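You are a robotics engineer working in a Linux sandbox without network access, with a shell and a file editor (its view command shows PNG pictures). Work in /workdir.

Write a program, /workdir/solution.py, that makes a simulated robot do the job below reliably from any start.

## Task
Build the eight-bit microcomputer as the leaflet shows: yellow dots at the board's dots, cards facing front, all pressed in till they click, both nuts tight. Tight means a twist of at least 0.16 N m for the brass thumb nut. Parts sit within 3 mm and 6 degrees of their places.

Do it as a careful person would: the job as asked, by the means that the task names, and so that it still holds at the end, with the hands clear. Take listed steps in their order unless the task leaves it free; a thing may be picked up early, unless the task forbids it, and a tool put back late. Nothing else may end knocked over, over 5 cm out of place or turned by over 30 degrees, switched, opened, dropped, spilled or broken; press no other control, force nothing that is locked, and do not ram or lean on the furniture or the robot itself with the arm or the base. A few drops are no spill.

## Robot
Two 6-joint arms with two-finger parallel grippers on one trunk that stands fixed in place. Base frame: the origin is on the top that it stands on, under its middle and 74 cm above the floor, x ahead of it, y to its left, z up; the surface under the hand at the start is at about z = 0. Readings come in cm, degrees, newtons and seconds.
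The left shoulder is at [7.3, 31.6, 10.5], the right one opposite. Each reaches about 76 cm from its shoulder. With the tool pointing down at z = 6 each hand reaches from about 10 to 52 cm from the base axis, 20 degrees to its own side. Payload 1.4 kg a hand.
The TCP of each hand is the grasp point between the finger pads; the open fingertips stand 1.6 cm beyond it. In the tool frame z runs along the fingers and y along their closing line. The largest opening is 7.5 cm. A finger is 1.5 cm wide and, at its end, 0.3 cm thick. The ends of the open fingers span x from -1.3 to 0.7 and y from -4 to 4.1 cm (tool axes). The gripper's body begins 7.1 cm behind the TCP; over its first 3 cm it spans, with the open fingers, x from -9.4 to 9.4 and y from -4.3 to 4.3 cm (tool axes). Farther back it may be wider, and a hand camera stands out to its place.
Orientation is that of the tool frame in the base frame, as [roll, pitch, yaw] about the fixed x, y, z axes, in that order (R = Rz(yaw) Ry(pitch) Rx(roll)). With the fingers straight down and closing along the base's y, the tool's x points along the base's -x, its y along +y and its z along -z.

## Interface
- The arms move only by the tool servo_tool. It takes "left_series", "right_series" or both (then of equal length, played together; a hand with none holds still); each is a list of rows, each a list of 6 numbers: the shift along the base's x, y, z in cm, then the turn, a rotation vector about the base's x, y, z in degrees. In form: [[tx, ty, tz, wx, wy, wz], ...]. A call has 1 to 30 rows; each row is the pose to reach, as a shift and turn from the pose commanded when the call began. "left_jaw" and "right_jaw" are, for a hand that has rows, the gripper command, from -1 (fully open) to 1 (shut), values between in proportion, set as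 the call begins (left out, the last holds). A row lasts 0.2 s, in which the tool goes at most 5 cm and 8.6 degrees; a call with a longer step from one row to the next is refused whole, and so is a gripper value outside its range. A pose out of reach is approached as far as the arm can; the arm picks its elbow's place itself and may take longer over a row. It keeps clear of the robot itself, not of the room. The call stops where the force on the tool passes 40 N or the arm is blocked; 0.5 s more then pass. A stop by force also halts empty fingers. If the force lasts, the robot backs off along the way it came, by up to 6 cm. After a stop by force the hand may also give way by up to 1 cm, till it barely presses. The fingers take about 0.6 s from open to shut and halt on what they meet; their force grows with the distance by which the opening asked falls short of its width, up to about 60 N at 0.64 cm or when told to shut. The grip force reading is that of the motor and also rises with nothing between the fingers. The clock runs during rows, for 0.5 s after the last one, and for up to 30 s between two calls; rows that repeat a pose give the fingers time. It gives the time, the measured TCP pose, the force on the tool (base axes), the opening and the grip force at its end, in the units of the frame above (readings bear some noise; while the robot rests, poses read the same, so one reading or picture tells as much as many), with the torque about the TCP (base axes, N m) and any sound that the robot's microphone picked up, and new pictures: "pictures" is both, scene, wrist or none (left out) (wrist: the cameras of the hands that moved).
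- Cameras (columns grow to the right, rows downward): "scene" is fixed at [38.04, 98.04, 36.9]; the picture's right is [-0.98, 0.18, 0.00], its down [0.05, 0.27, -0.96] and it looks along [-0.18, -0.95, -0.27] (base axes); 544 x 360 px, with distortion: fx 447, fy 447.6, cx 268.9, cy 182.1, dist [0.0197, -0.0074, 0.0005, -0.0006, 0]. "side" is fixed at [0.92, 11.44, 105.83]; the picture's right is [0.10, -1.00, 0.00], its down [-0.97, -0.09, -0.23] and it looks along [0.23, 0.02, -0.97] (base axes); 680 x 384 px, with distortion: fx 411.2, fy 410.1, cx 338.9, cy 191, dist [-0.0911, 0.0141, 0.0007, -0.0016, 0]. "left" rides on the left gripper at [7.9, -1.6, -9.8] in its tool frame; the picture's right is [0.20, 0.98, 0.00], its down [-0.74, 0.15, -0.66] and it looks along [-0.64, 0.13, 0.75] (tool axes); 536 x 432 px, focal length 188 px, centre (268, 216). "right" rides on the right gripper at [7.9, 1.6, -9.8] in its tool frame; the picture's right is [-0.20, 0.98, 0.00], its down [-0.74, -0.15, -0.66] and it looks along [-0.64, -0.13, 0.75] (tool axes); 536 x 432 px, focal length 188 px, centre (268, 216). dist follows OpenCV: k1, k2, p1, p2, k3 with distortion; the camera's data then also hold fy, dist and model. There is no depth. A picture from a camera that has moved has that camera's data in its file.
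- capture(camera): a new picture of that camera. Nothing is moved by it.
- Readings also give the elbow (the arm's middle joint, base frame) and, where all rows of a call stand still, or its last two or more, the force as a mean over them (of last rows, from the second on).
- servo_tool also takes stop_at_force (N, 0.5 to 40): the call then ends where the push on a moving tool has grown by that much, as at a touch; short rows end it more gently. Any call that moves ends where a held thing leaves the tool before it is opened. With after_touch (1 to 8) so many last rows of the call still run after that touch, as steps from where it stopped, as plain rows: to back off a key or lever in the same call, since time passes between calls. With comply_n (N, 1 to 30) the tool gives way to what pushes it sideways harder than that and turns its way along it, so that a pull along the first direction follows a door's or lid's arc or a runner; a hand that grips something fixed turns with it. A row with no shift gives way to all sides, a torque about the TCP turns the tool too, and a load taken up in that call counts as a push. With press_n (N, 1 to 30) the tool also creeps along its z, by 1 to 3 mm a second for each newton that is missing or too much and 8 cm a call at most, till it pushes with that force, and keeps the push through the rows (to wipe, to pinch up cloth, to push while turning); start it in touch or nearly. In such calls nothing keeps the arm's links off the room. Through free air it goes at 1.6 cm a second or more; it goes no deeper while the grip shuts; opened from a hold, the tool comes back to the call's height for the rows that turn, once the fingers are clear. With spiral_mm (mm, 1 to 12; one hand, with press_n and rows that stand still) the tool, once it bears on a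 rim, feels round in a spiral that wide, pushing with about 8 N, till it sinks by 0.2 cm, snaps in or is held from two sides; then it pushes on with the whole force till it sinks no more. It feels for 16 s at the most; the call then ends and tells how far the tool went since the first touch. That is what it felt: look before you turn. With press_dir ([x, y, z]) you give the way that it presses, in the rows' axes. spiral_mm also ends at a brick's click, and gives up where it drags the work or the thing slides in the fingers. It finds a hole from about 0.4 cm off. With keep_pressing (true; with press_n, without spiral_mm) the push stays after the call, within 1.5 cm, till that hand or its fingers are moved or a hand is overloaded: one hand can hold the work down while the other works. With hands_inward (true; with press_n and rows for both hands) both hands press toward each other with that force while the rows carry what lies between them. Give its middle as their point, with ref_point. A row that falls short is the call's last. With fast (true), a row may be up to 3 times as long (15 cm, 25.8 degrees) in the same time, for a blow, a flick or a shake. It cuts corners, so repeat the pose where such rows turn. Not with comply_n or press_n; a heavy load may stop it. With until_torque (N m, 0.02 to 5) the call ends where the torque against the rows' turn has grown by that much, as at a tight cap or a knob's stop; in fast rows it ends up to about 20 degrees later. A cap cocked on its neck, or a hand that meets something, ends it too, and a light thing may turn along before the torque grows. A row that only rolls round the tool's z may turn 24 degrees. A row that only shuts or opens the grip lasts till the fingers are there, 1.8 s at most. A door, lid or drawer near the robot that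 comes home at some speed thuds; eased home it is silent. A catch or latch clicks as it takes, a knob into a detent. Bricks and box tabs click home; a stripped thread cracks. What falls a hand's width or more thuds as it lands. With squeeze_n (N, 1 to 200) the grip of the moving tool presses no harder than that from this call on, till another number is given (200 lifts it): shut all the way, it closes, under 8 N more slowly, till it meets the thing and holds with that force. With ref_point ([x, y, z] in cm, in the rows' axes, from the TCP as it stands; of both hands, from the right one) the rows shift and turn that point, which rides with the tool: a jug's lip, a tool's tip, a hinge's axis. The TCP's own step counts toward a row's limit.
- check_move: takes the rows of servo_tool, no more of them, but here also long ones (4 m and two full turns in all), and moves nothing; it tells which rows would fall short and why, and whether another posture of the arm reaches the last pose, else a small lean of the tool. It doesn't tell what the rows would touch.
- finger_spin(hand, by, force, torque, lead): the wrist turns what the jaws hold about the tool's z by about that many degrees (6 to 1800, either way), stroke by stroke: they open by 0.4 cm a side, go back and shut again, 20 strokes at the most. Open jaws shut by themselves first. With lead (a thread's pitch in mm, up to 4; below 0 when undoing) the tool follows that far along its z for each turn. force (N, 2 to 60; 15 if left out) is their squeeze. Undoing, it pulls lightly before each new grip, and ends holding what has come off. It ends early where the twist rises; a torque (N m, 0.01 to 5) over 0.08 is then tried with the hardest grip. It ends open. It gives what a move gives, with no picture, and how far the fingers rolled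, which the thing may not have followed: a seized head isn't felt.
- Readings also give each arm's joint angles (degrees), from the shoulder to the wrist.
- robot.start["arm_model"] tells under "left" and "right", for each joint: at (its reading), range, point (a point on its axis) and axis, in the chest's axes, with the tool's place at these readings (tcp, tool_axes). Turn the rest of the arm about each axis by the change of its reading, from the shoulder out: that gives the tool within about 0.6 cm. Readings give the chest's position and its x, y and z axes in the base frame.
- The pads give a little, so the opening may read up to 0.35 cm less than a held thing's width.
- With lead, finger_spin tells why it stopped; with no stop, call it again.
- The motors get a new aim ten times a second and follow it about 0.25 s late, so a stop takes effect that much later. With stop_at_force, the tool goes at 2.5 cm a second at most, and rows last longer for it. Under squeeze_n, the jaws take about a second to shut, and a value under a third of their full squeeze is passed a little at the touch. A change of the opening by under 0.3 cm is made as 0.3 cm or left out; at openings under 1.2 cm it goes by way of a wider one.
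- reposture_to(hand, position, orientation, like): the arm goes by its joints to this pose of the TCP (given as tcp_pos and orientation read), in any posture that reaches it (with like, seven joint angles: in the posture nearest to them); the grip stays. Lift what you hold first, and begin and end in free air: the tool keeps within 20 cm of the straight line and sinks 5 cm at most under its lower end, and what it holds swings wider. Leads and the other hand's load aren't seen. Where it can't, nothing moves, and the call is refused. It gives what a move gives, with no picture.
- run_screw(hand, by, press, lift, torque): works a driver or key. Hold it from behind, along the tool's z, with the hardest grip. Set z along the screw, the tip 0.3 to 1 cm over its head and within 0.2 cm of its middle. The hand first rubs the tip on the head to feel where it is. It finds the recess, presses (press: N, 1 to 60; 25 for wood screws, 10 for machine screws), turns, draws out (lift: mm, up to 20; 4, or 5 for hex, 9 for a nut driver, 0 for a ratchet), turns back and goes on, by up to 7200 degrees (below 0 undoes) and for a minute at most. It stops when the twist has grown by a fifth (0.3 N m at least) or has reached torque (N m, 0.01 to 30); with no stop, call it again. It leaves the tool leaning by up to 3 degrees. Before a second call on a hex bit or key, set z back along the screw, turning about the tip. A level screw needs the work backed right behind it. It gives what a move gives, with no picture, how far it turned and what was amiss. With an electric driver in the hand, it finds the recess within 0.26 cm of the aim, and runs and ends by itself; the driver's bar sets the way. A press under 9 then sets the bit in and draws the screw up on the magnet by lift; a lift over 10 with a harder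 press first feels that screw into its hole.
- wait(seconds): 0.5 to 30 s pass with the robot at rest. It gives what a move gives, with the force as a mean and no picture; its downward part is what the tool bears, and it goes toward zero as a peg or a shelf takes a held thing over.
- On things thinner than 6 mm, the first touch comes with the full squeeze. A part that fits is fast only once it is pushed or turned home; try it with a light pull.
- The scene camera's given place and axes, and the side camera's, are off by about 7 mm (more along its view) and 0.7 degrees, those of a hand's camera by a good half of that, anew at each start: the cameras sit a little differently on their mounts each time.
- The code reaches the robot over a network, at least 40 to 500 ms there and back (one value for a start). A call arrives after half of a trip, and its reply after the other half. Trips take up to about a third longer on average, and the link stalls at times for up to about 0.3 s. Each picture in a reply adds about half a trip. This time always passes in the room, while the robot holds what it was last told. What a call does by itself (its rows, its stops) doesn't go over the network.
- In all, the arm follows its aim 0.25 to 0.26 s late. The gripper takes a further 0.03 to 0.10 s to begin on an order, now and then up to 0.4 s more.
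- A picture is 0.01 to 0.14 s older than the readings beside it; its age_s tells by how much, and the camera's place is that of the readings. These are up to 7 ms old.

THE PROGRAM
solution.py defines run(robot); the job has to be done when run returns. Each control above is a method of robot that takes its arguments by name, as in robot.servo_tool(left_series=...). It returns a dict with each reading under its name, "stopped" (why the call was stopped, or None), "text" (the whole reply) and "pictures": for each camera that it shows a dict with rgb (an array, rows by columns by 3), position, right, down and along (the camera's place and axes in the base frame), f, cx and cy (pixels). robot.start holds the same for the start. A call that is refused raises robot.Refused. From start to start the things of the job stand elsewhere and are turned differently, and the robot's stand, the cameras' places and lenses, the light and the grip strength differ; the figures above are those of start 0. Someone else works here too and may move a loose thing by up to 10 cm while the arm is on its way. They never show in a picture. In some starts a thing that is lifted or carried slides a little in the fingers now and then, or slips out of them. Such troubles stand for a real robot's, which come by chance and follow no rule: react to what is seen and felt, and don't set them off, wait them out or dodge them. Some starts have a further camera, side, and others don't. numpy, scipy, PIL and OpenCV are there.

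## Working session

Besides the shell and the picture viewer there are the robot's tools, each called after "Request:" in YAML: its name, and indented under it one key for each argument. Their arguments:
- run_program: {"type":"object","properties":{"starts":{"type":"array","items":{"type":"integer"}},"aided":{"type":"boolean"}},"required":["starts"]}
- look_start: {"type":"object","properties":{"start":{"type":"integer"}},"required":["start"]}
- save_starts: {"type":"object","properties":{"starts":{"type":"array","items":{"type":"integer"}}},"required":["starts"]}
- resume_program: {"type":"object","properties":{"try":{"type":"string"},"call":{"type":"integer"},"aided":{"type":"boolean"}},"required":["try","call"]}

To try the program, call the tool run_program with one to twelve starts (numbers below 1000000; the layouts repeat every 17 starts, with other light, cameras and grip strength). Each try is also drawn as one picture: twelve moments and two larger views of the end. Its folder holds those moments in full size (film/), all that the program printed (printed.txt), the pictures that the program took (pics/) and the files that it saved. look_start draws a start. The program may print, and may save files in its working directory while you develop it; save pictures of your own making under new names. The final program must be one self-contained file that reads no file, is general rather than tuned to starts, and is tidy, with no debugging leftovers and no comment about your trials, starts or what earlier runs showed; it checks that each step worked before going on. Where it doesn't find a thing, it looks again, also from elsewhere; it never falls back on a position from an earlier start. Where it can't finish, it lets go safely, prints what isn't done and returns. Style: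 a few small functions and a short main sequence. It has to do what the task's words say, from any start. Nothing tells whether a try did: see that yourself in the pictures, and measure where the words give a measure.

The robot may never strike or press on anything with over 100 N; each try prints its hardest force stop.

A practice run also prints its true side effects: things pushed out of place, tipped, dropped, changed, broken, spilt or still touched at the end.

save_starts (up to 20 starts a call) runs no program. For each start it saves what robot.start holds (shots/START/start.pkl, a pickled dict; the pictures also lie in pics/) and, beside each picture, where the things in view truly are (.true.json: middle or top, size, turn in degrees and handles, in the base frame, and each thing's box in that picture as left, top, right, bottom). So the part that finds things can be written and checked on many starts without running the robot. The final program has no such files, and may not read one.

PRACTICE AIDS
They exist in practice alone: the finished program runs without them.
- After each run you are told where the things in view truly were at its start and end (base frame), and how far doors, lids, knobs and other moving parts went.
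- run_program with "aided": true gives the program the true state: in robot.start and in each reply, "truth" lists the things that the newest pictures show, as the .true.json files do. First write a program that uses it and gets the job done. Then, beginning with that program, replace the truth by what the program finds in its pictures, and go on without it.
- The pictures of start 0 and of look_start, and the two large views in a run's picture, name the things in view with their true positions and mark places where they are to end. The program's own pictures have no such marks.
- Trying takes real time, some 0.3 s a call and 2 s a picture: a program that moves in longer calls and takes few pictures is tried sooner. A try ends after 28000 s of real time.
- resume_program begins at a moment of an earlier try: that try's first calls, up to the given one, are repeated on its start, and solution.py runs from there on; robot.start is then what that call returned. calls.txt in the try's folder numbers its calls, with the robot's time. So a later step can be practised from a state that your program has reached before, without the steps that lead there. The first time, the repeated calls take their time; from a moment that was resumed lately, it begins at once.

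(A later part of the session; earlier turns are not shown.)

```bash
cd /workdir && cat src/e_bench.py src/g_skills.py
```

```text
# ---------------------------------------------------------------- the bench: where things are, and ways between them

HAND = np.vstack([grid(np.linspace(-9.4, 9.4, 9), np.linspace(-4.3, 4.3, 5), [-7.1, -10]),
                  grid([-9.4, -4.4, 1], [-6, 6], [-11, -15]), grid([10.5], [-3, 3], [-9, -12])])
PARKED = {"left": np.array([45, -3, 93, 80, 90, 0.0]), "right": np.array([-45, -3, 93, 80, 90, 0.0])}
# The least quality of a stand's fit, the least worth of a part's, and the quality that is good enough to learn from.
SEEN, FAINT, CLEAR = {"board": 0.22, "tray": 0.17, "rack": 0.15}, {"chip": 0.11, "card": 0.13, "nut": 0.11, "bar": 0.12}, 0.28
Fit = namedtuple("Fit", "worth quality pose")


def best(fits):
    return max(fits, key=lambda fit: fit.worth, default=Fit(0, 0, None))


class Bench:
    """The arms and the things of the job."""

    def __init__(self, robot):
        # A Kalman filter's state: ten errors of each arm, then x, y and yaw of each stand.
        self.state = np.zeros(29)
        self.spread = np.diag(np.array(([2.5] * 6 + [1, 1, 3, 3]) * 2 + [30] * 9) ** 2.0)
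        self.arms = [Arm(robot, side, self.state[10 * k:10 * k + 10]) for k, side in enumerate(SHOULDERS)]
        self.board, self.tray, self.parts = make_board(), make_tray(), make_parts()
        self.rack = Rack([part for part in self.parts if part.kind == "card"])
        self.stands = [self.board, self.tray, self.rack]

    def learn(self, arm, stand, seen):
        """Refines an arm's errors from a stand, which lies flat on the table, as its camera saw it."""
        a, s = 10 * (arm.side == "right") + np.arange(10), 20 + 3 * self.stands.index(stand) + np.arange(3)

        def miss(state):
            tool = chain(arm.side, arm.read + arm.skew(arm.read, state[a]))[-1]
            return split(inv(tool) @ flat(*state[s]) @ inv(arm.mount @ seen))

        T = arm.camera @ seen
        self.spread[s, s] += [0.003, 0.003, 0.02]
        for _ in range(2):
            J = np.zeros((6, 29))
            for k in np.r_[a, s]:
                J[:, k] = (miss(self.state + 0.01 * np.eye(29)[k]) - miss(self.state)) / 0.01
            total = J @ self.spread @ J.T + np.diag([0.2, 0.2, 0.2, 0.6, 0.6, 0.6]) ** 2
            error = miss(self.state)
            if error @ inv(total) @ error < 40 and self.spread[s[0], s[0]] < 100:
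                break
            self.state[s], self.spread[s], self.spread[:, s] = [*T[:2, 3], yaw_of(T)], 0, 0
            self.spread[s, s] = 99
        else:
            return
        gain = self.spread @ J.T @ inv(total)
        self.state -= gain @ error
        self.spread -= gain @ J @ self.spread

    def known(self):
        return [thing for thing in self.stands + self.parts if thing.local is not None]

    def distance(self, points, skip=()):
        """How far points are from the robot's post and shoulders and from all known things but these."""
        shoulders = [np.maximum(norm(points[:, :2] - at[:2], axis=1) - 4.5, points[:, 2] - 15) for at in SHOULDERS.values()]
        things = [thing.distance(points) for thing in self.known() if thing not in skip]
        return np.min([norm(points[:, :2], axis=1) - 2] + shoulders + things, 0)

    def scene(self, thing, T):
        """The model of a thing at T with the parts on it, among the other things."""
        own, others = list(thing.solids), []
        for other in self.known():
            if other.host is thing:
                own += moved(other.solids, other.local)
            elif other is not thing and norm(other.pose[:3, 3] - T[:3, 3]) < 22:
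                others += moved(other.solids, inv(T) @ other.pose)
        return Model(own, thing.step, others)

    def sight(self, arm, thing, places, slack, tries=1, ground=TABLE, reaches=WIDE, pivot=np.eye(4)):
        """Fits of a thing to the arm's picture, from those of the places where its colours agree best."""
        hidden = arm.hidden(moved(arm.held.solids, arm.held.local) if arm.held not in (None, thing) else [])
        poses, fits = inv(arm.camera) @ places, []
        ends = np.hstack([places[:, :2] @ [*corner, 1] for corner in (thing.lows.min(0), thing.highs.max(0))])
        scores = thing.likeness(arm.image, hidden, poses, ground)
        if thing is self.tray:
            scores *= np.mean([part.likeness(arm.image, hidden, poses @ part.local, None, 0.4)
                               for part in self.parts if part.host is thing] or [1], 0)
        for k in promising(scores, ends, tries, 5 * thing.step):
            T, quality = track(arm.image, hidden, self.scene(thing, places[k]), poses[k], slack, reaches, pivot)
            fits.append(Fit(thing.likeness(arm.image, hidden, T[None], ground)[0] * quality ** 0.5, quality, arm.camera @ T))
        return fits

    def see_stand(self, arm, stand, reach=0):
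        """Fits a stand to the arm's picture. With reach, it may be that far off, and the arm's errors are learnt."""
        slack, pivot = np.array([0.4, 0.4, 0.3, 0.7, 0.7, 1]) * (4 if reach else 1), inv(stand.pose) @ pose(arm.pose[:3, 3])
        fits = [fit._replace(worth=1.15 * fit.worth) for fit in self.sight(arm, stand, stand.pose[None], slack, pivot=pivot)]
        for far, tries in ((reach, 3), (2.5 * reach, 8)) if reach else ():
            places = around(stand.pose, far, 0.6, steps(1.5 * far, 4))
            fits += self.sight(arm, stand, places, slack, tries, reaches=WIDEST, pivot=pivot)
            fits = [fit for fit in fits if fit.quality > SEEN[stand.name] + 0.08 * (norm((fit.pose - stand.pose)[:3, 3]) > 2)]
            if best(fits).quality > CLEAR:
                break
        fit = best(fits)
        if fit.quality < SEEN[stand.name]:
            return False
        seen = inv(arm.camera) @ fit.pose
        if reach and fit.quality > CLEAR:
            self.learn(arm, stand, seen)
        stand.put(arm.camera @ seen)
        return True

    def see_part(self, arm, part, reach=0, rise=0.003):
        """Fits a part at rest to the arm's picture. It may be off by reach, and by rise in its height."""
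        slack, ground = part.slack(rise), {None: TABLE, self.tray: BEIGE}.get(part.host)
        turns = [0] if part.kind == "nut" else steps(5 + 5 * reach, 2 if part.kind == "bar" else 5)
        if reach and part.kind == "chip":
            turns = np.r_[turns, turns + 180]
        reaches = WIDE if reach and part.kind == "bar" else NARROW
        fits = self.sight(arm, part, part.pose[None], slack, 1, ground, reaches)
        fits += self.sight(arm, part, around(part.pose, reach or 0.45, 0.15, turns), slack, 3, ground, reaches)
        if part.kind in ("chip", "nut"):
            marked = cv2.dilate(yellow(arm.image), np.ones((9, 9), np.uint8))
            fits = [fit for fit in fits if norm(split(inv(part.pose) @ fit.pose) / [1, 1, 1, 9, 9, 9]) < 1.2
                    or sample(marked, pixels(apply(inv(arm.camera) @ fit.pose, [[part.mark]])))]
        fit = best(fit for fit in fits if fit.quality > 0.13)
        if fit.worth > FAINT[part.kind]:
            part.put(fit.pose, part.host)
        return fit.worth > FAINT[part.kind]

    def see_held(self, arm):
        """Fits the held part where it may have slid between the pads. A card, seen edge-on, tells nothing."""
        part, slack = arm.held, (0.3, 0.02, 0.003, 0.03, 0.03, 0.3)
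        if part.kind != "card":
            pads = part.pads()
            slides = part.pose @ pads @ flat(steps(1, 0.1), 0) @ inv(pads)
            stays, moves = (best(self.sight(arm, part, places, slack, 2, None, NARROW, pads)) for places in (part.pose[None], slides))
            fit = moves if moves.worth > 1.15 * stays.worth else stays
            if fit.quality > 0.15:
                part.put(fit.pose, arm)

    def clearance(self, arm, q, gap, skip=()):
        """How far the hand, and what it holds, would stay from everything else at these joint readings."""
        tool = arm.tool_at(q)
        tips = [low + (high - low) * k for low, high, _ in fingers(gap) for k in (-0.5, 0, 0.35, 0.7, 1)]
        load = [apply(arm.held.local, arm.held.model.points[::5])] if arm.held else []
        points = apply(tool, np.vstack([HAND] + tips + load))
        before_leaflet = (52 + 0.5 * points[:, 2] - points[:, 0])[points[:, 2] > 3]
        return min(points[:, 2].min(), points[:len(HAND), 2].min() - 3, before_leaflet.min(),
                   self.distance(points, [arm.held, *skip]).min())

    def rise(self, arm, q, level):
        """A way straight up till the lowest point is at that level, leaning the hand where the wrist ends."""
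        tool = arm.tool_at(q)
        foot = (tool @ arm.held.local)[:3, 3] if arm.held else apply(tool, FINGERTIP)
        axis, path, lean = apply(flat(0, 0, q[0]), [0, 1, 0]), [q], 0
        for height in np.linspace(0, level - foot[2], int(max(level - foot[2], 0) / 1.5) + 2)[1:] * (level > foot[2]):
            for lean in sorted(np.arange(-60, 61, 2), key=lambda a: abs(a - lean)):
                q = arm.solve(up(height) @ pose(foot, axis * lean) @ pose(-foot) @ tool)
                if room(q) > 1.5:
                    path.append(q)
                    break
        return path

    def make_way(self, arm=None):
        """Parks every arm but this one."""
        for other in self.arms:
            if other is not arm and np.abs(other.read - PARKED[other.side]).max() > 8:
                other.travel(self.way(other, PARKED[other.side]))

    def travel(self, arm, goal):
        self.make_way(arm)
        arm.travel(self.way(arm, goal))

    def way(self, arm, goal):
        """The lowest way to joint readings that is clear."""
        ways = []
        enough = min(1.5, *(self.clearance(arm, q, arm.gap) - 0.3 for q in (arm.read, goal)))
        for level in (0, 4, 6.5, 9.5, 12, 15, 19):
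            out, home = self.rise(arm, arm.read, level), self.rise(arm, goal, level)[::-1]
            path = out[1:] + arm.between(out[-1], home[0], 2) + home[1:]
            ways.append((min(self.clearance(arm, q, arm.gap) for q in path), path))
            if ways[-1][0] >= enough:
                break
        clear, path = max(ways, key=lambda way: way[0])
        if clear < min(enough, 0.3):
            raise Setback("no clear way for the %s arm" % arm.side)
        return path


# ---------------------------------------------------------------- picking and placing

TILTS = [tilt for tilt in range(-45, 46, 5) if tilt]


def hindrance(bench, arm, part, T):
    """What it costs to have the open hand round a part at the tool pose T; endless if something is in its way."""
    mates = [card for card in bench.rack.cards if card.host is part.host is bench.rack]
    if bench.clearance(arm, arm.solve(up(0.3) @ T), part.width + 1.2, [part, *mates]) < 0.1:
        return np.inf
    bench.make_way(arm)
    return arm.hindrance(T)


def free_spots(bench, part):
    """Poses on the table, between the arms, where a part may be set down."""
    spots = flat(*grid(np.arange(17, 45, 3), np.arange(-18, 28, 3), range(0, 360, 30)).T)
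    outline = part.model.points[::9] * [1, 1, 0] + [0, 0, 0.5]
    return [T for T in spots if norm(T[:2, 3] - SHOULDERS["left"][:2]) > 16 and bench.distance(apply(T, outline), [part]).min() > 2.5]


def swivels(bench, card):
    """Poses to which a card may be turned together with its rack, which must stay near its own place."""
    rack, poses = bench.rack, []
    for T in around(card.pose, 0, 1, steps(21, 7)):
        after = T @ inv(card.local)
        change = split(inv(rack.home) @ after)
        if norm(change[:2]) < 3.5 and abs(change[5]) < 23 and bench.distance(apply(after, rack.model.points), [rack, *rack.cards]).min() > 0.5:
            poses.append(T)
    return poses


def plan(bench, part):
    """The arm and grasp for a part, and where it goes: None for its seat, or a spot to take it anew."""
    spots = swivels(bench, part) if part.host is bench.rack else [] if part.kind == "card" else free_spots(bench, part)
    places = np.array([part.pose, *(bench.board.pose @ part.seat @ flat(0, 0, part.turns)), *spots, part.pose])
    seats, between = slice(1, 1 + len(part.turns)), slice(1 + len(part.turns), None)
    detour = (60 if part.kind == "card" else 25) + 0.1 * norm(places[between, :2, 3] - part.pose[:2, 3], axis=1)
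    keys = list(product(bench.arms, part.yaws, (1.5, 5, -4) if part.kind == "bar" else (0,), TILTS))
    holds = [(arm, hold(part.height, yaw, tilt, back)) for arm, yaw, back, tilt in keys]
    effort = np.array([abs(tilt) * (0.5 + abs(tilt) / 40) + 10 * (abs(back) > 2) + 6 * part.failed[arm, yaw, back, tilt]
                       for arm, yaw, back, tilt in keys])
    costs, checked = np.array([arm.strain(places @ grasp, max(2.5, part.depth + 1.5)) for arm, grasp in holds]), set()
    while True:
        take, give = effort + costs[:, 0], costs[:, seats].min(1)
        there, onward = take[:, None] + costs[:, between], (effort + give)[:, None] + costs[:, between]
        via = there.min(0) + onward.min(0) + detour
        first = last = np.argmin(take + give)
        if (take + give)[first] <= via.min():
            stop = []
        else:
            stop = [between.start + via.argmin()]
            first, last = there[:, via.argmin()].argmin(), onward[:, via.argmin()].argmin()
        legs = [(first, 0), (last, 1 + costs[last, seats].argmin())] + [(k, place) for k in (first, last) for place in stop]
        if max(costs[leg] for leg in legs) == np.inf:
            raise Setback("no arm can bring the %s to its place" % part.name)
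        if checked.issuperset(legs):
            part.chosen = keys[max(first - 1, 0):first + 2]
            return *holds[first], places[stop[0]] if stop else None
        k, place = next(leg for leg in legs if leg not in checked)
        checked.add((k, place))
        costs[k, place] += hindrance(bench, holds[k][0], part, places[place] @ holds[k][1])


def easiest(bench, arm, part, T, lift):
    """Of the ways in which the held part may lie at T, the one that suits the arm best."""
    spins = flat(0, 0, part.turns)
    tools = T @ spins @ inv(part.local)
    cramped = [bench.clearance(arm, arm.solve(up(lift) @ tool), arm.gap) < 0.3 for tool in tools]
    return spins[np.argmin(arm.strain(tools, lift) + 0.05 * np.abs(joints_for(arm.side, tools)[:, 5]) + 99 * np.array(cramped))]


def hover(bench, arm, T, height):
    foot = (T @ arm.held.local)[2, 3] if arm.held else apply(T, FINGERTIP)[2]
    bench.travel(arm, bench.rise(arm, arm.solve(T), foot + height)[-1])


def correct_height(arm, part, rise):
    """Puts a part higher or lower, on the line along which the arm's camera saw it."""
    way = part.pose[:3, 3] - arm.camera[:3, 3]
    part.put(pose(way * rise / way[2]) @ part.pose, part.host)


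def look_at(bench, arm, part, reach=0, afresh=True):
    """Takes a picture and fits a part at rest, after its stand. A card is where its stand puts it."""
    arm.snap()
    seen = afresh and part.host and bench.see_stand(arm, part.host, reach)
    if part.kind != "card":
        doubt = 0.5 if part.kind == "bar" and afresh else 0.3 if part.host is bench.board else 0.003
        seen = bench.see_part(arm, part, reach * (0.4 if seen else 0.8), doubt)
    elif seen and reach and part.host is bench.rack:
        sort_cards(arm, bench.rack, 0.3)
    if not seen:
        raise Setback("the %s is not where it should be" % part.name)


def approach(bench, arm, part, grasp):
    """Brings the open fingers over a part; false if it lies so differently that the grasp may no longer suit."""
    hover(bench, arm, part.pose @ grasp, 4)
    arm.jaws(part.width + 1.8)
    before = part.pose
    look_at(bench, arm, part, 3)
    change = split(inv(before) @ part.pose)
    return norm(change[:3]) < 2.5 and norm(change[3:]) < 15


def feel_ground(arm, part):
    """Touches the ground on both sides of a part, which tells its height better than a picture."""
    arm.lower(part.top + 1)
    error = arm.lowest() - part.pose[2, 3]
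    if abs(error) > (1.2 if part.host is None else 0.8):
        raise Setback("the fingers don't meet the ground beside the %s" % part.name)
    correct_height(arm, part, error)


def grip(bench, arm, part, grasp):
    """Steers the open fingers round a part and shuts them."""
    def offset():
        return split(inv(part.pose @ grasp @ pose(FINGERTIP)) @ arm.pose @ pose(FINGERTIP))

    over, grounded = part.top - part.height + 0.3, part.host in (None, bench.tray)
    arm.go(up(over + 0.9) @ part.pose @ grasp)
    look_at(bench, arm, part)
    arm.settle(up(over) @ part.pose @ grasp, FINGERTIP, 0.2)
    if grounded:
        feel_ground(arm, part)
    for _ in range(3):
        arm.settle(part.pose @ grasp, FINGERTIP, 0.08)
        look_at(bench, arm, part, afresh=not grounded)
        if norm(offset()[:3]) < 0.15:
            break
    arm.push(0)
    arm.jaws(0, 30 if part.kind == "chip" else 60)
    if abs(arm.gap - part.width) > 0.3:
        raise Setback("the fingers missed the %s" % part.name)
    off = offset() * [1, 0, 1, 0, 1, 0]
    part.put(arm.pose @ inv(grasp @ pose(FINGERTIP) @ pose(off[:3], off[3:]) @ pose(-FINGERTIP)), arm)
    arm.held = part


def let_go(arm, host):
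    part = arm.held
    arm.push(0)
    arm.held = None
    part.put(part.pose, host)
    arm.jaws(part.width + 1.2)
    arm.go(up(part.top - part.height + 0.8) @ arm.pose, 1)


def set_down(bench, arm, host, spot):
    """Sets the held part down at a pose on a stand, or on the table; a card is felt into its groove."""
    part, height = arm.held, max(0.6, arm.held.depth + 0.3)
    spot = spot @ easiest(bench, arm, part, host.pose @ spot if host else spot, 2.5)

    def place():
        return host.pose @ spot if host else spot

    hover(bench, arm, place() @ inv(part.local), 2.5)
    for aside in sorted(steps(0.3, 0.075), key=abs):
        if host:
            arm.snap()
            bench.see_stand(arm, host, 0 if aside else 3)
        arm.settle(place() @ pose([0, aside, height]) @ inv(part.local), part.local[:3, 3], 0.1)
        arm.lower(height + 0.8)
        if part.kind != "card" or (part.pose - place())[2, 3] < 0.4:
            break
        arm.go(up(0.8) @ arm.pose, 1)
    let_go(arm, host)
    part.local = spot if part.kind == "card" else flat(*part.local[:2, 3], yaw_of(part.local), spot[2, 3])


def swivel(bench, arm, slot, spot):
    """Turns the rack a little by the card that the hand grips in it."""
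    card = arm.held
    arm.go(spot @ inv(card.local), 0.5)
    bench.rack.put(card.pose @ inv(slot))
    let_go(arm, bench.rack)
    card.local = slot


def pick_up(bench, arm, part):
    """Lifts a gripped part; one that can't be drawn from its seat is fast."""
    host, place = part.source
    try:
        arm.go(up(1.5) @ arm.pose, 1)
    except Slip:
        part.fast |= host is bench.board and norm((place - part.seat)[:2, 3]) < 0.4
        raise


def fetch(bench, part):
    """Gets a part into a hand that can fit it, by way of a better place if need be."""
    for _ in range(5):
        arm, grasp, spot = plan(bench, part)
        if not approach(bench, arm, part, grasp):
            continue
        part.source = part.host, part.local
        grip(bench, arm, part, grasp)
        if part.fast:
            return let_go(arm, bench.board)
        if spot is not None and part.source[0] is bench.rack:
            swivel(bench, arm, part.source[1], pose(part.pose[:3, 3] - spot[:3, 3]) @ spot)
            continue
        pick_up(bench, arm, part)
        if spot is None:
            return
        set_down(bench, arm, None, spot)
    raise Setback("the %s can't be handed over" % part.name)
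```

```bash
cd /workdir && cat src/f_survey.py; cat dev.py
```

```text
# ---------------------------------------------------------------- finding things

PLAIN = {"board": 0.22, "tray": 0.34, "rack": 0.17, "bar": 0.29}
ROUGH = (2, 2, 1.5, 3, 3, 5)
OVER_TRAY = [(0, -6, 0), (0, 6, 0), (-4, 10, 0), (4, -10, 0), (4, 10, 0), (-4, -10, 0), (0, 0, 0)]


def look_from(bench, arm, T):
    """Takes a picture with the tool at T; the result is the arm as it stood then."""
    bench.travel(arm, np.clip(arm.solve(T), LOWEST + 2, HIGHEST - 2))
    arm.snap()
    return copy(arm)


def look_around(bench, arm):
    return [look_from(bench, arm, flat(*SHOULDERS[arm.side][:2], swing * np.sign(SHOULDERS[arm.side][1])) @ pose([21, 0, 17], [0, 170, 0]))
            for swing in (-75, -40, -5, 30)]


def look_toward(bench, point, height=17, aside=0):
    """Takes a picture with the nearer arm that has a point in the middle of its free rows."""
    arm = min(bench.arms, key=lambda arm: norm(point[:2] - SHOULDERS[arm.side][:2]))
    x, y = point[:2] - SHOULDERS[arm.side][:2]
    stances = grid(np.arange(19, 39, 1.5), [height, height - 4], range(165, 201, 5))
    tools = flat(*SHOULDERS[arm.side][:2], np.degrees(np.arctan2(y, x)) + aside) @ [
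        pose([radius, 0, z], [0, pitch, 0]) for radius, z, pitch in stances]
    rows = pixels(inv(tools @ arm.mount)[:, :3] @ [*point, 1])[:, 1]
    costs = np.abs(rows - 125) + 5 * (height - stances[:, 1]) + 0.5 * np.abs(stances[:, 2] - 170) + 0.2 * arm.strain(tools, 0)
    for T in tools[np.argsort(costs)]:
        if bench.clearance(arm, arm.solve(T), arm.gap) > 1.5:
            return look_from(bench, arm, T)
    raise Setback("the %s arm finds no place to look from" % arm.side)


def in_view(view, places, within=44):
    seen = apply(inv(view.camera), places[:, :3, 3])
    return (np.abs(pixels(seen) - [268, 130]) < [268, 145]).all(1) & (norm(seen, axis=1) < within) & (seen[:, 2] > 5)


def guesses(bench, thing, views):
    """Where the views suggest that a stand or the bar lies, the likeliest place first."""
    spots = grid(np.arange(5, 56, 1.2), np.arange(-50, 66, 1.2), [0.3])
    spots = spots[bench.distance(spots, [thing] + [part for part in bench.parts if part.host is thing]) > 0]
    places = flat(spots[:, :1], spots[:, 1:2], np.arange(0, 360 if thing is bench.board else 180, 7.5)).reshape(-1, 4, 4)
    scores = np.zeros(len(places))
    for view in views:
        seen = np.flatnonzero(in_view(view, places))
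        alike = thing.likeness(view.image, view.hidden(), inv(view.camera) @ places[seen], TABLE, 0.6)
        if thing not in bench.stands:
            alike = by_edges(bench, view, thing, places[seen], alike)
        scores[seen] = np.maximum(scores[seen], alike)
    return places[promising(scores, places[:, :2, 3], 3, 9)]


def by_edges(bench, view, thing, places, alike):
    """Colour alone does not tell the bar from other pale strips, so the best places are rated by their edges too."""
    scores = np.zeros(len(places))
    for k in promising(alike, places[:, :2, 3], 20, 2.5):
        scores[k] = best(bench.sight(view, thing, places[k:k + 1], (2, 2, 0.5, 1, 1, 5))).worth
    return scores


def sort_cards(view, rack, inertia=0):
    """Tells by their colours in which slots the cards stand; with inertia, only a plain view moves them."""
    cards = [card for card in rack.cards if card.host in (None, rack)]
    scores = np.log(rack.tabs(view.image, view.hidden(), inv(view.camera) @ rack.pose[None])[..., 0])
    if inertia:
        scores += inertia * (np.abs(rack.slots[:, 1, 3] - [[card.local[1, 3]] for card in cards]) < 1)
    for card, slot in zip(cards, linear_sum_assignment(-scores)[1]):
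        card.host, card.local = rack, rack.slots[slot]


def line_up(bench, view, guess):
    """The rack's best fit about a guess that may be out by a slot; the cards are sorted to suit it."""
    rack, fits = bench.rack, []
    for T in guess @ flat(0, [0, -4.2, 4.2]):
        for _ in range(2):
            rack.put(T)
            sort_cards(view, rack)
            fits += bench.sight(view, rack, around(T, 1.2, 0.6, steps(4, 4)), ROUGH, reaches=WIDEST)
            T = fits[-1].pose
    rack.put(best(fits).pose)
    sort_cards(view, rack)
    return best(fits)


def facing(view, card):
    """Evidence that a card's chips are on the side where they are thought to be; below 0 if they are on the other."""
    T = inv(view.camera) @ card.pose
    eye = unit(inv(T)[:3, 3] - [0, 0, 4])
    uv = pixels(apply(T, grid([-2.9, 2.9], [0.2 * np.sign(eye[1])], [3.8, 5.6])))[None]
    if not 0.35 < abs(eye[1]) < 0.8 or card.colour[0] < 100 or sample(view.hidden(), uv).any() or (uv < 0).any():
        return 0
    chips, bare = tones(sample(view.image, uv))[0].reshape(2, 2, 3).transpose(1, 0, 2)
    return -eye[1] * (norm(bare - chips, axis=1).mean() - 0.35)


def confirm(bench, thing, guess):
    """Looks closely at a guess, again where that puts the thing elsewhere; true if it is plainly there."""
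    for _ in range(3):
        view = look_toward(bench, guess[:3, 3])
        places = around(guess, 9, 0.75, steps(174 if thing is bench.board else 90, 6))
        unread = thing is bench.rack and thing.home is None
        if unread:
            thing.put(places[thing.likeness(view.image, view.hidden(), inv(view.camera) @ places).argmax()])
            sort_cards(view, thing)
        fit = best(bench.sight(view, thing, places, ROUGH, 5, reaches=WIDEST))
        if unread:
            fit = line_up(bench, view, flat(*fit.pose[:2, 3], yaw_of(fit.pose)))
        if fit.worth < PLAIN[thing.name] / 2:
            break
        near = norm(fit.pose[:2, 3] - guess[:2, 3]) < 4
        guess = flat(*fit.pose[:2, 3], yaw_of(fit.pose))
        if near and (fit.worth > PLAIN[thing.name] or thing is bench.board and fit.quality > CLEAR):
            thing.put(fit.pose if thing in bench.stands else guess)
            if thing in bench.stands:
                bench.see_stand(view, thing, 1)
            return view


def find(bench, thing, views=()):
    """Finds a stand or the bar: where it last was, else by these views, else by new ones along the table."""
    if thing.local is None or not confirm(bench, thing, thing.pose):
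        for x in (None, 15, 29, 43):
            if x:
                views = [look_toward(bench, np.array([x, y, 0])) for y in range(48, -49, -16)]
            if any(confirm(bench, thing, guess) for guess in guesses(bench, thing, views)):
                return
        raise Setback("the %s is not to be seen" % thing.name)


def read_rack(bench, views):
    """Finds out which way the cards face and where each of them stands."""
    rack, evidence = bench.rack, 0
    for aside in (0, 20, -20, 35, -35):
        views = [view for view in views if in_view(view, rack.pose[None])[0]] + [look_toward(bench, rack.pose[:3, 3], 15, aside)]
        if not aside:
            line_up(bench, views[-1], rack.pose)
        for view in views:
            if bench.see_stand(view, rack, 3):
                evidence += sum(facing(view, card) for card in rack.cards)
        if abs(evidence) > 0.4:
            break
        views = []
    if evidence < 0:
        rack.put(rack.pose @ flat(0, 0, 180))
        for card in rack.cards:
            card.local = pose(-2 * card.local[:3, 3] * [1, 1, 0]) @ card.local


def yellow_patches(view):
    """The rays to a picture's yellow patches, among which are the chips' dots and the nuts."""
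    _, _, sizes, centres = cv2.connectedComponentsWithStats(yellow(view.image) & (1 - view.hidden()))
    uv = centres[1:][sizes[1:, cv2.CC_STAT_AREA] > 3]
    return np.c_[(uv - CENTRE) / FOCAL, np.ones(len(uv))]


def beneath(bench, view, ray, height):
    """What bears a thing whose top, at that height, lies on a ray; and the frame on it under that point."""
    for host, level in ((bench.tray, TRAY_FLOOR), (bench.board, SOCKET_TOP - 0.2), (None, 0)):
        frame = host.pose if host else pose()
        camera = inv(frame) @ view.camera
        eye, way = camera[:3, 3], camera[:3, :3] @ ray
        point = eye + way * (level + height - eye[2]) / min(way[2], -0.01)
        if host is None or (np.abs(point) < host.highs[0])[:2].all():
            return host, frame @ flat(*point[:2], 0, level)


def candidates(bench, view, parts, middle):
    """For each yellow patch about the middle that no known thing explains: its host, and each part's best fit there."""
    known = [part for part in bench.parts if part.local is not None and part not in parts]
    for ray in yellow_patches(view):
        host, T = beneath(bench, view, ray, 1)
        if norm(T[:2, 3] - middle[:2]) < 13 and all(other.distance(apply(T, [[0, 0, 1]]))[0] > 0.7 for other in known):
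            fits = []
            for part in parts:
                foot = beneath(bench, view, ray, part.mark[2])[1]
                turned = around(foot, 0.8, 0.2, np.arange(0, 1 if part.kind == "nut" else 360, 9))
                places = np.vstack([turned @ flat(*-top.mean(0)[:2]) for _, top, _ in part.solids[1:]])
                fits.append(best(bench.sight(view, part, places, part.slack(0.003 if host is bench.tray else 0.3),
                                             12 if part.width < 2.1 else 3, host.colour if host else TABLE, NARROW)))
            yield host, T, fits


def find_loose(bench, parts, points):
    """Looks at these points till each of the chips and nuts is plainly seen at a patch of its own."""
    spots, worths, places = [], np.zeros((len(parts), 200)), {}
    for count, point in enumerate(points):
        view = look_toward(bench, point, 12)
        for stand in (bench.board, bench.tray):
            if stand.distance([point])[0] < 8:
                bench.see_stand(view, stand, 3)
        for host, T, fits in candidates(bench, view, parts, point):
            spots.append(T[:2, 3])
            column = np.argmax(norm(spots - T[:2, 3], axis=1) < 2.5)
            for row, fit in enumerate(fits):
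                if fit.worth > worths[row, column]:
                    worths[row, column], places[row, column] = fit.worth, (host, inv(host.pose) @ fit.pose if host else fit.pose)
        chosen = list(zip(*linear_sum_assignment(-worths)))
        if min(worths[key] for key in chosen) > (0.27 - 0.02 * count if count < len(points) - 1 else 0.13):
            for part, key in zip(parts, chosen):
                part.host, part.local = places[key]
            return
    raise Setback("the %s is not to be seen" % parts[min(chosen, key=lambda key: worths[key])[0]].name)


def survey(bench):
    views = []
    for arm in bench.arms:
        arm.resync()
        arm.travel(bench.rise(arm, arm.read, 15.5))
    for arm in bench.arms:
        own = look_around(bench, arm)
        arm.calibrate(own)
        views += own
    for thing in bench.stands + [part for part in bench.parts if part.kind == "bar"]:
        find(bench, thing, views)
    for view in views:
        for stand in bench.stands:
            if in_view(view, stand.pose[None], 38)[0]:
                bench.see_stand(view, stand, 3)
    read_rack(bench, views)
    bench.rack.home = bench.rack.pose
    find_loose(bench, [part for part in bench.parts if part.kind in ("chip", "nut")], apply(bench.tray.pose, OVER_TRAY))


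import sys,pickle,time,os,traceback,zlib
sys.path.insert(0,'/workdir')
import prog
from prog import *
np.set_printoptions(precision=2,suppress=True,linewidth=200)
LOG=open('log.txt','w');ROBOT=[None];N=[0];LAST={};T0=time.time()
def now(): return getattr(ROBOT[0],'_n',1)-1+N[0]
def say(*a): print('[%s]'%now(),*[str(x).replace('np.float64','') for x in a],file=LOG,flush=True)
def wrap(cls,name):
    def deco(f):
        old=getattr(cls,name)
        setattr(cls,name,lambda *a,**k:f(old,*a,**k));return f
    return deco
@wrap(Arm,'note')
def _(old,s,o):
    old(s,o);ROBOT[0]=s.robot;s.F=np.array(o[s.side+'_ft_force']);s.M=np.array(o[s.side+'_wrist_torque']);s.t=o['time'];s.ff=o[s.side+'_finger_force']
    extra=[l for l in o['text'].split('\n') if not any(l.startswith(x) for x in('time','left_','right_','chest','left joints','right joints','truth','stops so','stopped'))]
    if (extra or o['stopped']) and o is not s.robot.start: say('  !!',o['stopped'],extra)
Arm.__getstate__=lambda s:{k:v for k,v in s.__dict__.items() if k not in('robot','image')}
Arm.__copy__=lambda s:(lambda c:(c.__dict__.update(s.__dict__),c)[1])(Arm.__new__(Arm))
@wrap(Arm,'snap')
def _(old,s):
    robot=s.robot;got=[]
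    class Spy:
        def capture(_,**k): got.append(robot.capture(**k));return got[0]
    s.robot=Spy();old(s);s.robot=robot;s.n=now();s.truth=got[0].get('truth')
    LAST.setdefault('snaps',[]).append(dict(n=s.n,side=s.side,read=s.read,gap=s.gap,mount=s.mount,gain=s.gain,errors=s.errors.copy(),truth=s.truth,held=s.held and (s.held.name,s.held.local)))
def draw(image,hidden,model,T,z=2,crop=(0,0,536,262)):
    im=cv2.resize(np.ascontiguousarray(image.astype(np.uint8)[...,::-1]),None,fx=z,fy=z,interpolation=cv2.INTER_CUBIC)
    pts,out,step=model.edges(T,hidden)
    if len(pts):
        uv,n,w=nearest_edges(image,T,pts,out,step,1);r=((uv-pixels(apply(T,pts)))*n).sum(1);w=w/(1+(r/.45)**2)**2
        for p,k in zip((pixels(apply(T,pts))+.5)*z-.5,w): cv2.circle(im,tuple(int(round(a*16)) for a in p),10,(255,255,0) if k>.3 else (0,0,255),-1,cv2.LINE_AA,4)
    return im[crop[1]*z:crop[3]*z,crop[0]*z:crop[2]*z][::-1,::-1]
@wrap(prog,'track')
def _(old,image,hidden,model,start,*a):
    T,q=old(image,hidden,model,start,*a);LAST['track']=(image,hidden,model,T);LAST['q']=q;return T,q
def dump(tag,z=2,crop=(0,0,536,262)):
    cv2.imwrite('%04d_%s.jpg'%(now(),tag.replace(' ','_')),draw(*LAST['track'],z=z,crop=crop),[1,88])
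def _keep(arm,thing): LAST.setdefault('fits',[]).append(dict(n=arm.n,side=arm.side,name=thing.name,T=LAST['track'][3],q=LAST['q'],on={p.name:p.local for p in BENCH[0].parts if p.host is thing},host=getattr(thing.host,'name',None) or getattr(thing.host,'side',None)))
BENCH=[None]
@wrap(Arm,'settle')
def _(old,s,T,point,*a,**k):
    n=now();r=old(s,T,point,*a,**k);say('   settle',now()-n,apply(s.pose,point)-apply(T,point),split(inv(T)@s.pose)[3:],'bias',s.bias);return r
@wrap(Arm,'push')
def _(old,s,F,*a):
    P=s.pose;r=old(s,F,*a)
    if F: say('   push',F,s.F,apply(s.pose,FINGERTIP)-apply(P,FINGERTIP))
@wrap(Arm,'jaws')
def _(old,s,gap,*a):
    old(s,gap,*a)
    if gap==0: say('   grip',s.gap,s.ff)
@wrap(Arm,'follow')
def _(old,s,path,*a,**k):
    old(s,path,*a,**k)
    if k or (len(path)==1 and s.gap<2.5 and not s.held): say('   turn',s.twist,s.aim-s.read,s.gap)
@wrap(prog,'plan')
def _(old,b,part):
    t=time.time();r=old(b,part);g=r[1];say(' plan',part.name,r[0].side,'tilt %.0f'%np.degrees(np.arccos(-g[2,2])),r[0].solve(part.pose@g),None if r[2] is None else split(r[2]),'%.1fs'%(time.time()-t));return r
@wrap(prog,'strokes')
def _(old,b,part):
    r=old(b,part);say(' strokes',r[0].side,len(r[1])*6,'tilt %.0f'%np.degrees(np.arccos(-r[1][0][2,2])));return r
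for name in('insert','press_top','tighten','set_down','grip','gauge','swivel','recover','locate','withdraw'):
    wrap(prog,name)(lambda old,*a,name=name:(say(' '+name),old(*a))[1])
@wrap(prog,'fit')
def _(old,b,part):
    BENCH[0]=b;save(b);say('FIT',part.name,'real %.0f cpu %.0f'%(time.time()-T0,time.process_time()))
    try: return old(b,part)
    except Setback as e: say('SETBACK',e);raise
@wrap(prog,'recover')
def _(old,b,part,*a):
    try: return old(b,part,*a)
    except Setback as e: say('SETBACK in recover',e);raise
@wrap(prog,'best')
def _(old,fits):
    r=old(fits);LAST['best']=r;return r
def note_fit(arm,thing,kind):
    f=LAST['best']
    LAST.setdefault('fits',[]).append(dict(n=arm.n,side=arm.side,name=thing.name,kind=kind,T=inv(arm.camera)@thing.pose,q=f.quality,w=f.worth,on={p.name:p.local for p in BENCH[0].parts if p.host is thing},host=getattr(thing.host,'name',None) or getattr(thing.host,'side',None)))
@wrap(Bench,'see_stand')
def _(old,b,arm,stand,reach=0):
    BENCH[0]=b;P=stand.pose;r=old(b,arm,stand,reach);f=LAST['best'];note_fit(arm,stand,'stand')
    say('    see',stand.name,'' if r else 'NOT','w %.2f q %.2f'%f[:2],reach or '',split(inv(P)@stand.pose));return r
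@wrap(Bench,'see_part')
def _(old,b,arm,part,*a):
    P=part.pose;r=old(b,arm,part,*a);f=LAST['best'];note_fit(arm,part,'part')
    say('    see',part.name,'' if r else 'NOT','w %.2f q %.2f'%f[:2],split(inv(P)@part.pose)[[0,1,2,5]]);return r
@wrap(Bench,'see_held')
def _(old,b,arm):
    part=arm.held;P=part.pose;old(b,arm);f=LAST['best'];note_fit(arm,part,'held')
    tr=true_rel(getattr(arm,'truth',None),part);e=split(inv(b.board.pose@part.seat)@part.pose)
    say('    held','w %.2f q %.2f'%f[:2],'moved %.2f'%norm((part.pose-P)[:3,3]),'rel',e[[0,1,2,5]],'true',tr)
@wrap(prog,'land')
def _(old,b,arm,T,*a):
    r=old(b,arm,T,*a);say('  landed',(T-arm.held.seat)[:3,3],'miss',r);return r
@wrap(prog,'correct_height')
def _(old,arm,part,rise): say('  height %.2f'%rise);old(arm,part,rise)
@wrap(Arm,'hindrance')
def _(old,s,T):
    robot=s.robot;got=[]
    class Spy:
        def check_move(_,**k): got.append(robot.check_move(**k));return got[0]
    s.robot=Spy();r=old(s,T);s.robot=robot
    if r or 'short' in got[0]['text']: say('   hindrance',s.side,s.solve(T),r,got[0]['text'][:200])
    return r
@wrap(prog,'by_seat')
def _(old,b,part):
    r=old(b,part);say('  by_seat',r,split(inv(b.board.pose@part.seat)@part.pose));return r
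@wrap(prog,'line_up')
def _(old,b,view,guess):
    r=old(b,view,guess);say('  line_up %.2f/%.2f'%r[:2],split(inv(guess)@r.pose),[round(c.local[1,3]/4.2) for c in b.rack.cards]);return r
@wrap(Arm,'listen')
def _(old,s,o):
    old(s,o)
    if 'heard' in o['text'] and s.side+'_tcp_pos' not in o: say('  !! heard in capture',o['text'][-60:])
@wrap(Bench,'sight')
def _(old,b,arm,thing,places,slack,tries=1,*a,**k):
    r=old(b,arm,thing,places,slack,tries,*a,**k)
    if tries==5: say('  confirm',thing.name,['%.2f/%.2f'%f[:2] for f in r],split(max(r,key=lambda f:f.worth).pose) if r else '')
    return r
@wrap(Arm,'calibrate')
def _(old,s,views): old(s,views);say('mount',s.side,split(s.mount@inv(MOUNTS[s.side])),'gain',s.gain)
@wrap(prog,'facing')
def _(old,view,card):
    r=old(view,card)
    if r: say('    facing',card.name,'%.2f'%r)
    return r
@wrap(prog,'find_loose')
def _(old,b,parts,points):
    old(b,parts,points)
    for p in parts: say('  found',p.name,getattr(p.host,'name',None),split(p.local)[[0,1,2,5]])
@wrap(prog,'survey')
def _(old,b):
    BENCH[0]=b;old(b);say('SURVEYED',[split(t.pose)[[0,1,5]] for t in b.stands+[b.parts[12]]],[round(c.local[1,3],1) for c in b.rack.cards])
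def save(b,name='state'): open('%s_%d.pkl'%(name,now()),'wb').write(zlib.compress(pickle.dumps(b)))
def finish():
    pickle.dump({k:LAST.get(k) for k in('snaps','fits')},open('data.pkl','wb'));say('END real %.0f cpu %.0f'%(time.time()-T0,time.process_time()))
def load(f):
    b=pickle.loads(zlib.decompress(open('/workdir/runs/'+f,'rb').read()))
    for k,a in enumerate(b.arms): a.errors=b.state[10*k:10*k+10]
    return b
def resume(robot,f):
    b=load(f);N[0]=int(f[:-4].split('_')[-1])
    for a in b.arms: a.robot=robot;a.note(robot.start)
    return b
LAY=pickle.load(open('/workdir/layouts.pkl','rb'))
def layout(robot):
    B=[t for t in robot.start['truth'] if 'main' in t['name']][0]
    return min(range(17),key=lambda k:norm(np.array([t for t in LAY[k] if 'main' in t['name']][0]['centre'])-B['centre']))
def cheat(b,lay):
    L=LAY[lay]
    g=lambda n:[flat(*t['centre'][:2],t['yaw'],t['foot_top_z'][0]) for t in L if n in t['name']]
    b.board.put(g('main')[0]);b.tray.put(g('processor')[0]@flat(3.09,-4.77,0,-.4));b.rack.put(g('red c')[0]@flat(0,.12,0,-.8))
    src=[g('processor')[0],*g('memory'),g('window')[0],g('timer')[0],g('clock')[0],g('relay')[0]]+[g(c[0].split()[0]+' c')[0]@pose([0,.12,0],[2.3,0,0]) for c in CARDS]+g('bar')+g('nut')
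    for p,T in zip(b.parts,src): p.put(T,dict(chip=b.tray,nut=b.tray,card=b.rack,bar=None)[p.kind])
def true_rel(truth,part):
    B=[t for t in truth or [] if 'main' in t['name']]
    if not B: return None
    S=flat(*B[0]['centre'][:2],B[0]['yaw'])@part.seat
    w=part.name.split();key=w[0]+' c' if part.kind=='card' else w[-2] if w[-1]=='chip' else w[-1]
    C=[t for t in truth if key in t['name']]
    if not C: return None
    c=min(C,key=lambda t:norm(t['centre'][:2]-S[:2,3]))
    return np.r_[apply(inv(S),[*c['centre'][:2],c['foot_top_z'][0]]),(c['yaw']-B[0]['yaw']+180)%360-180,c['tilt']]
```

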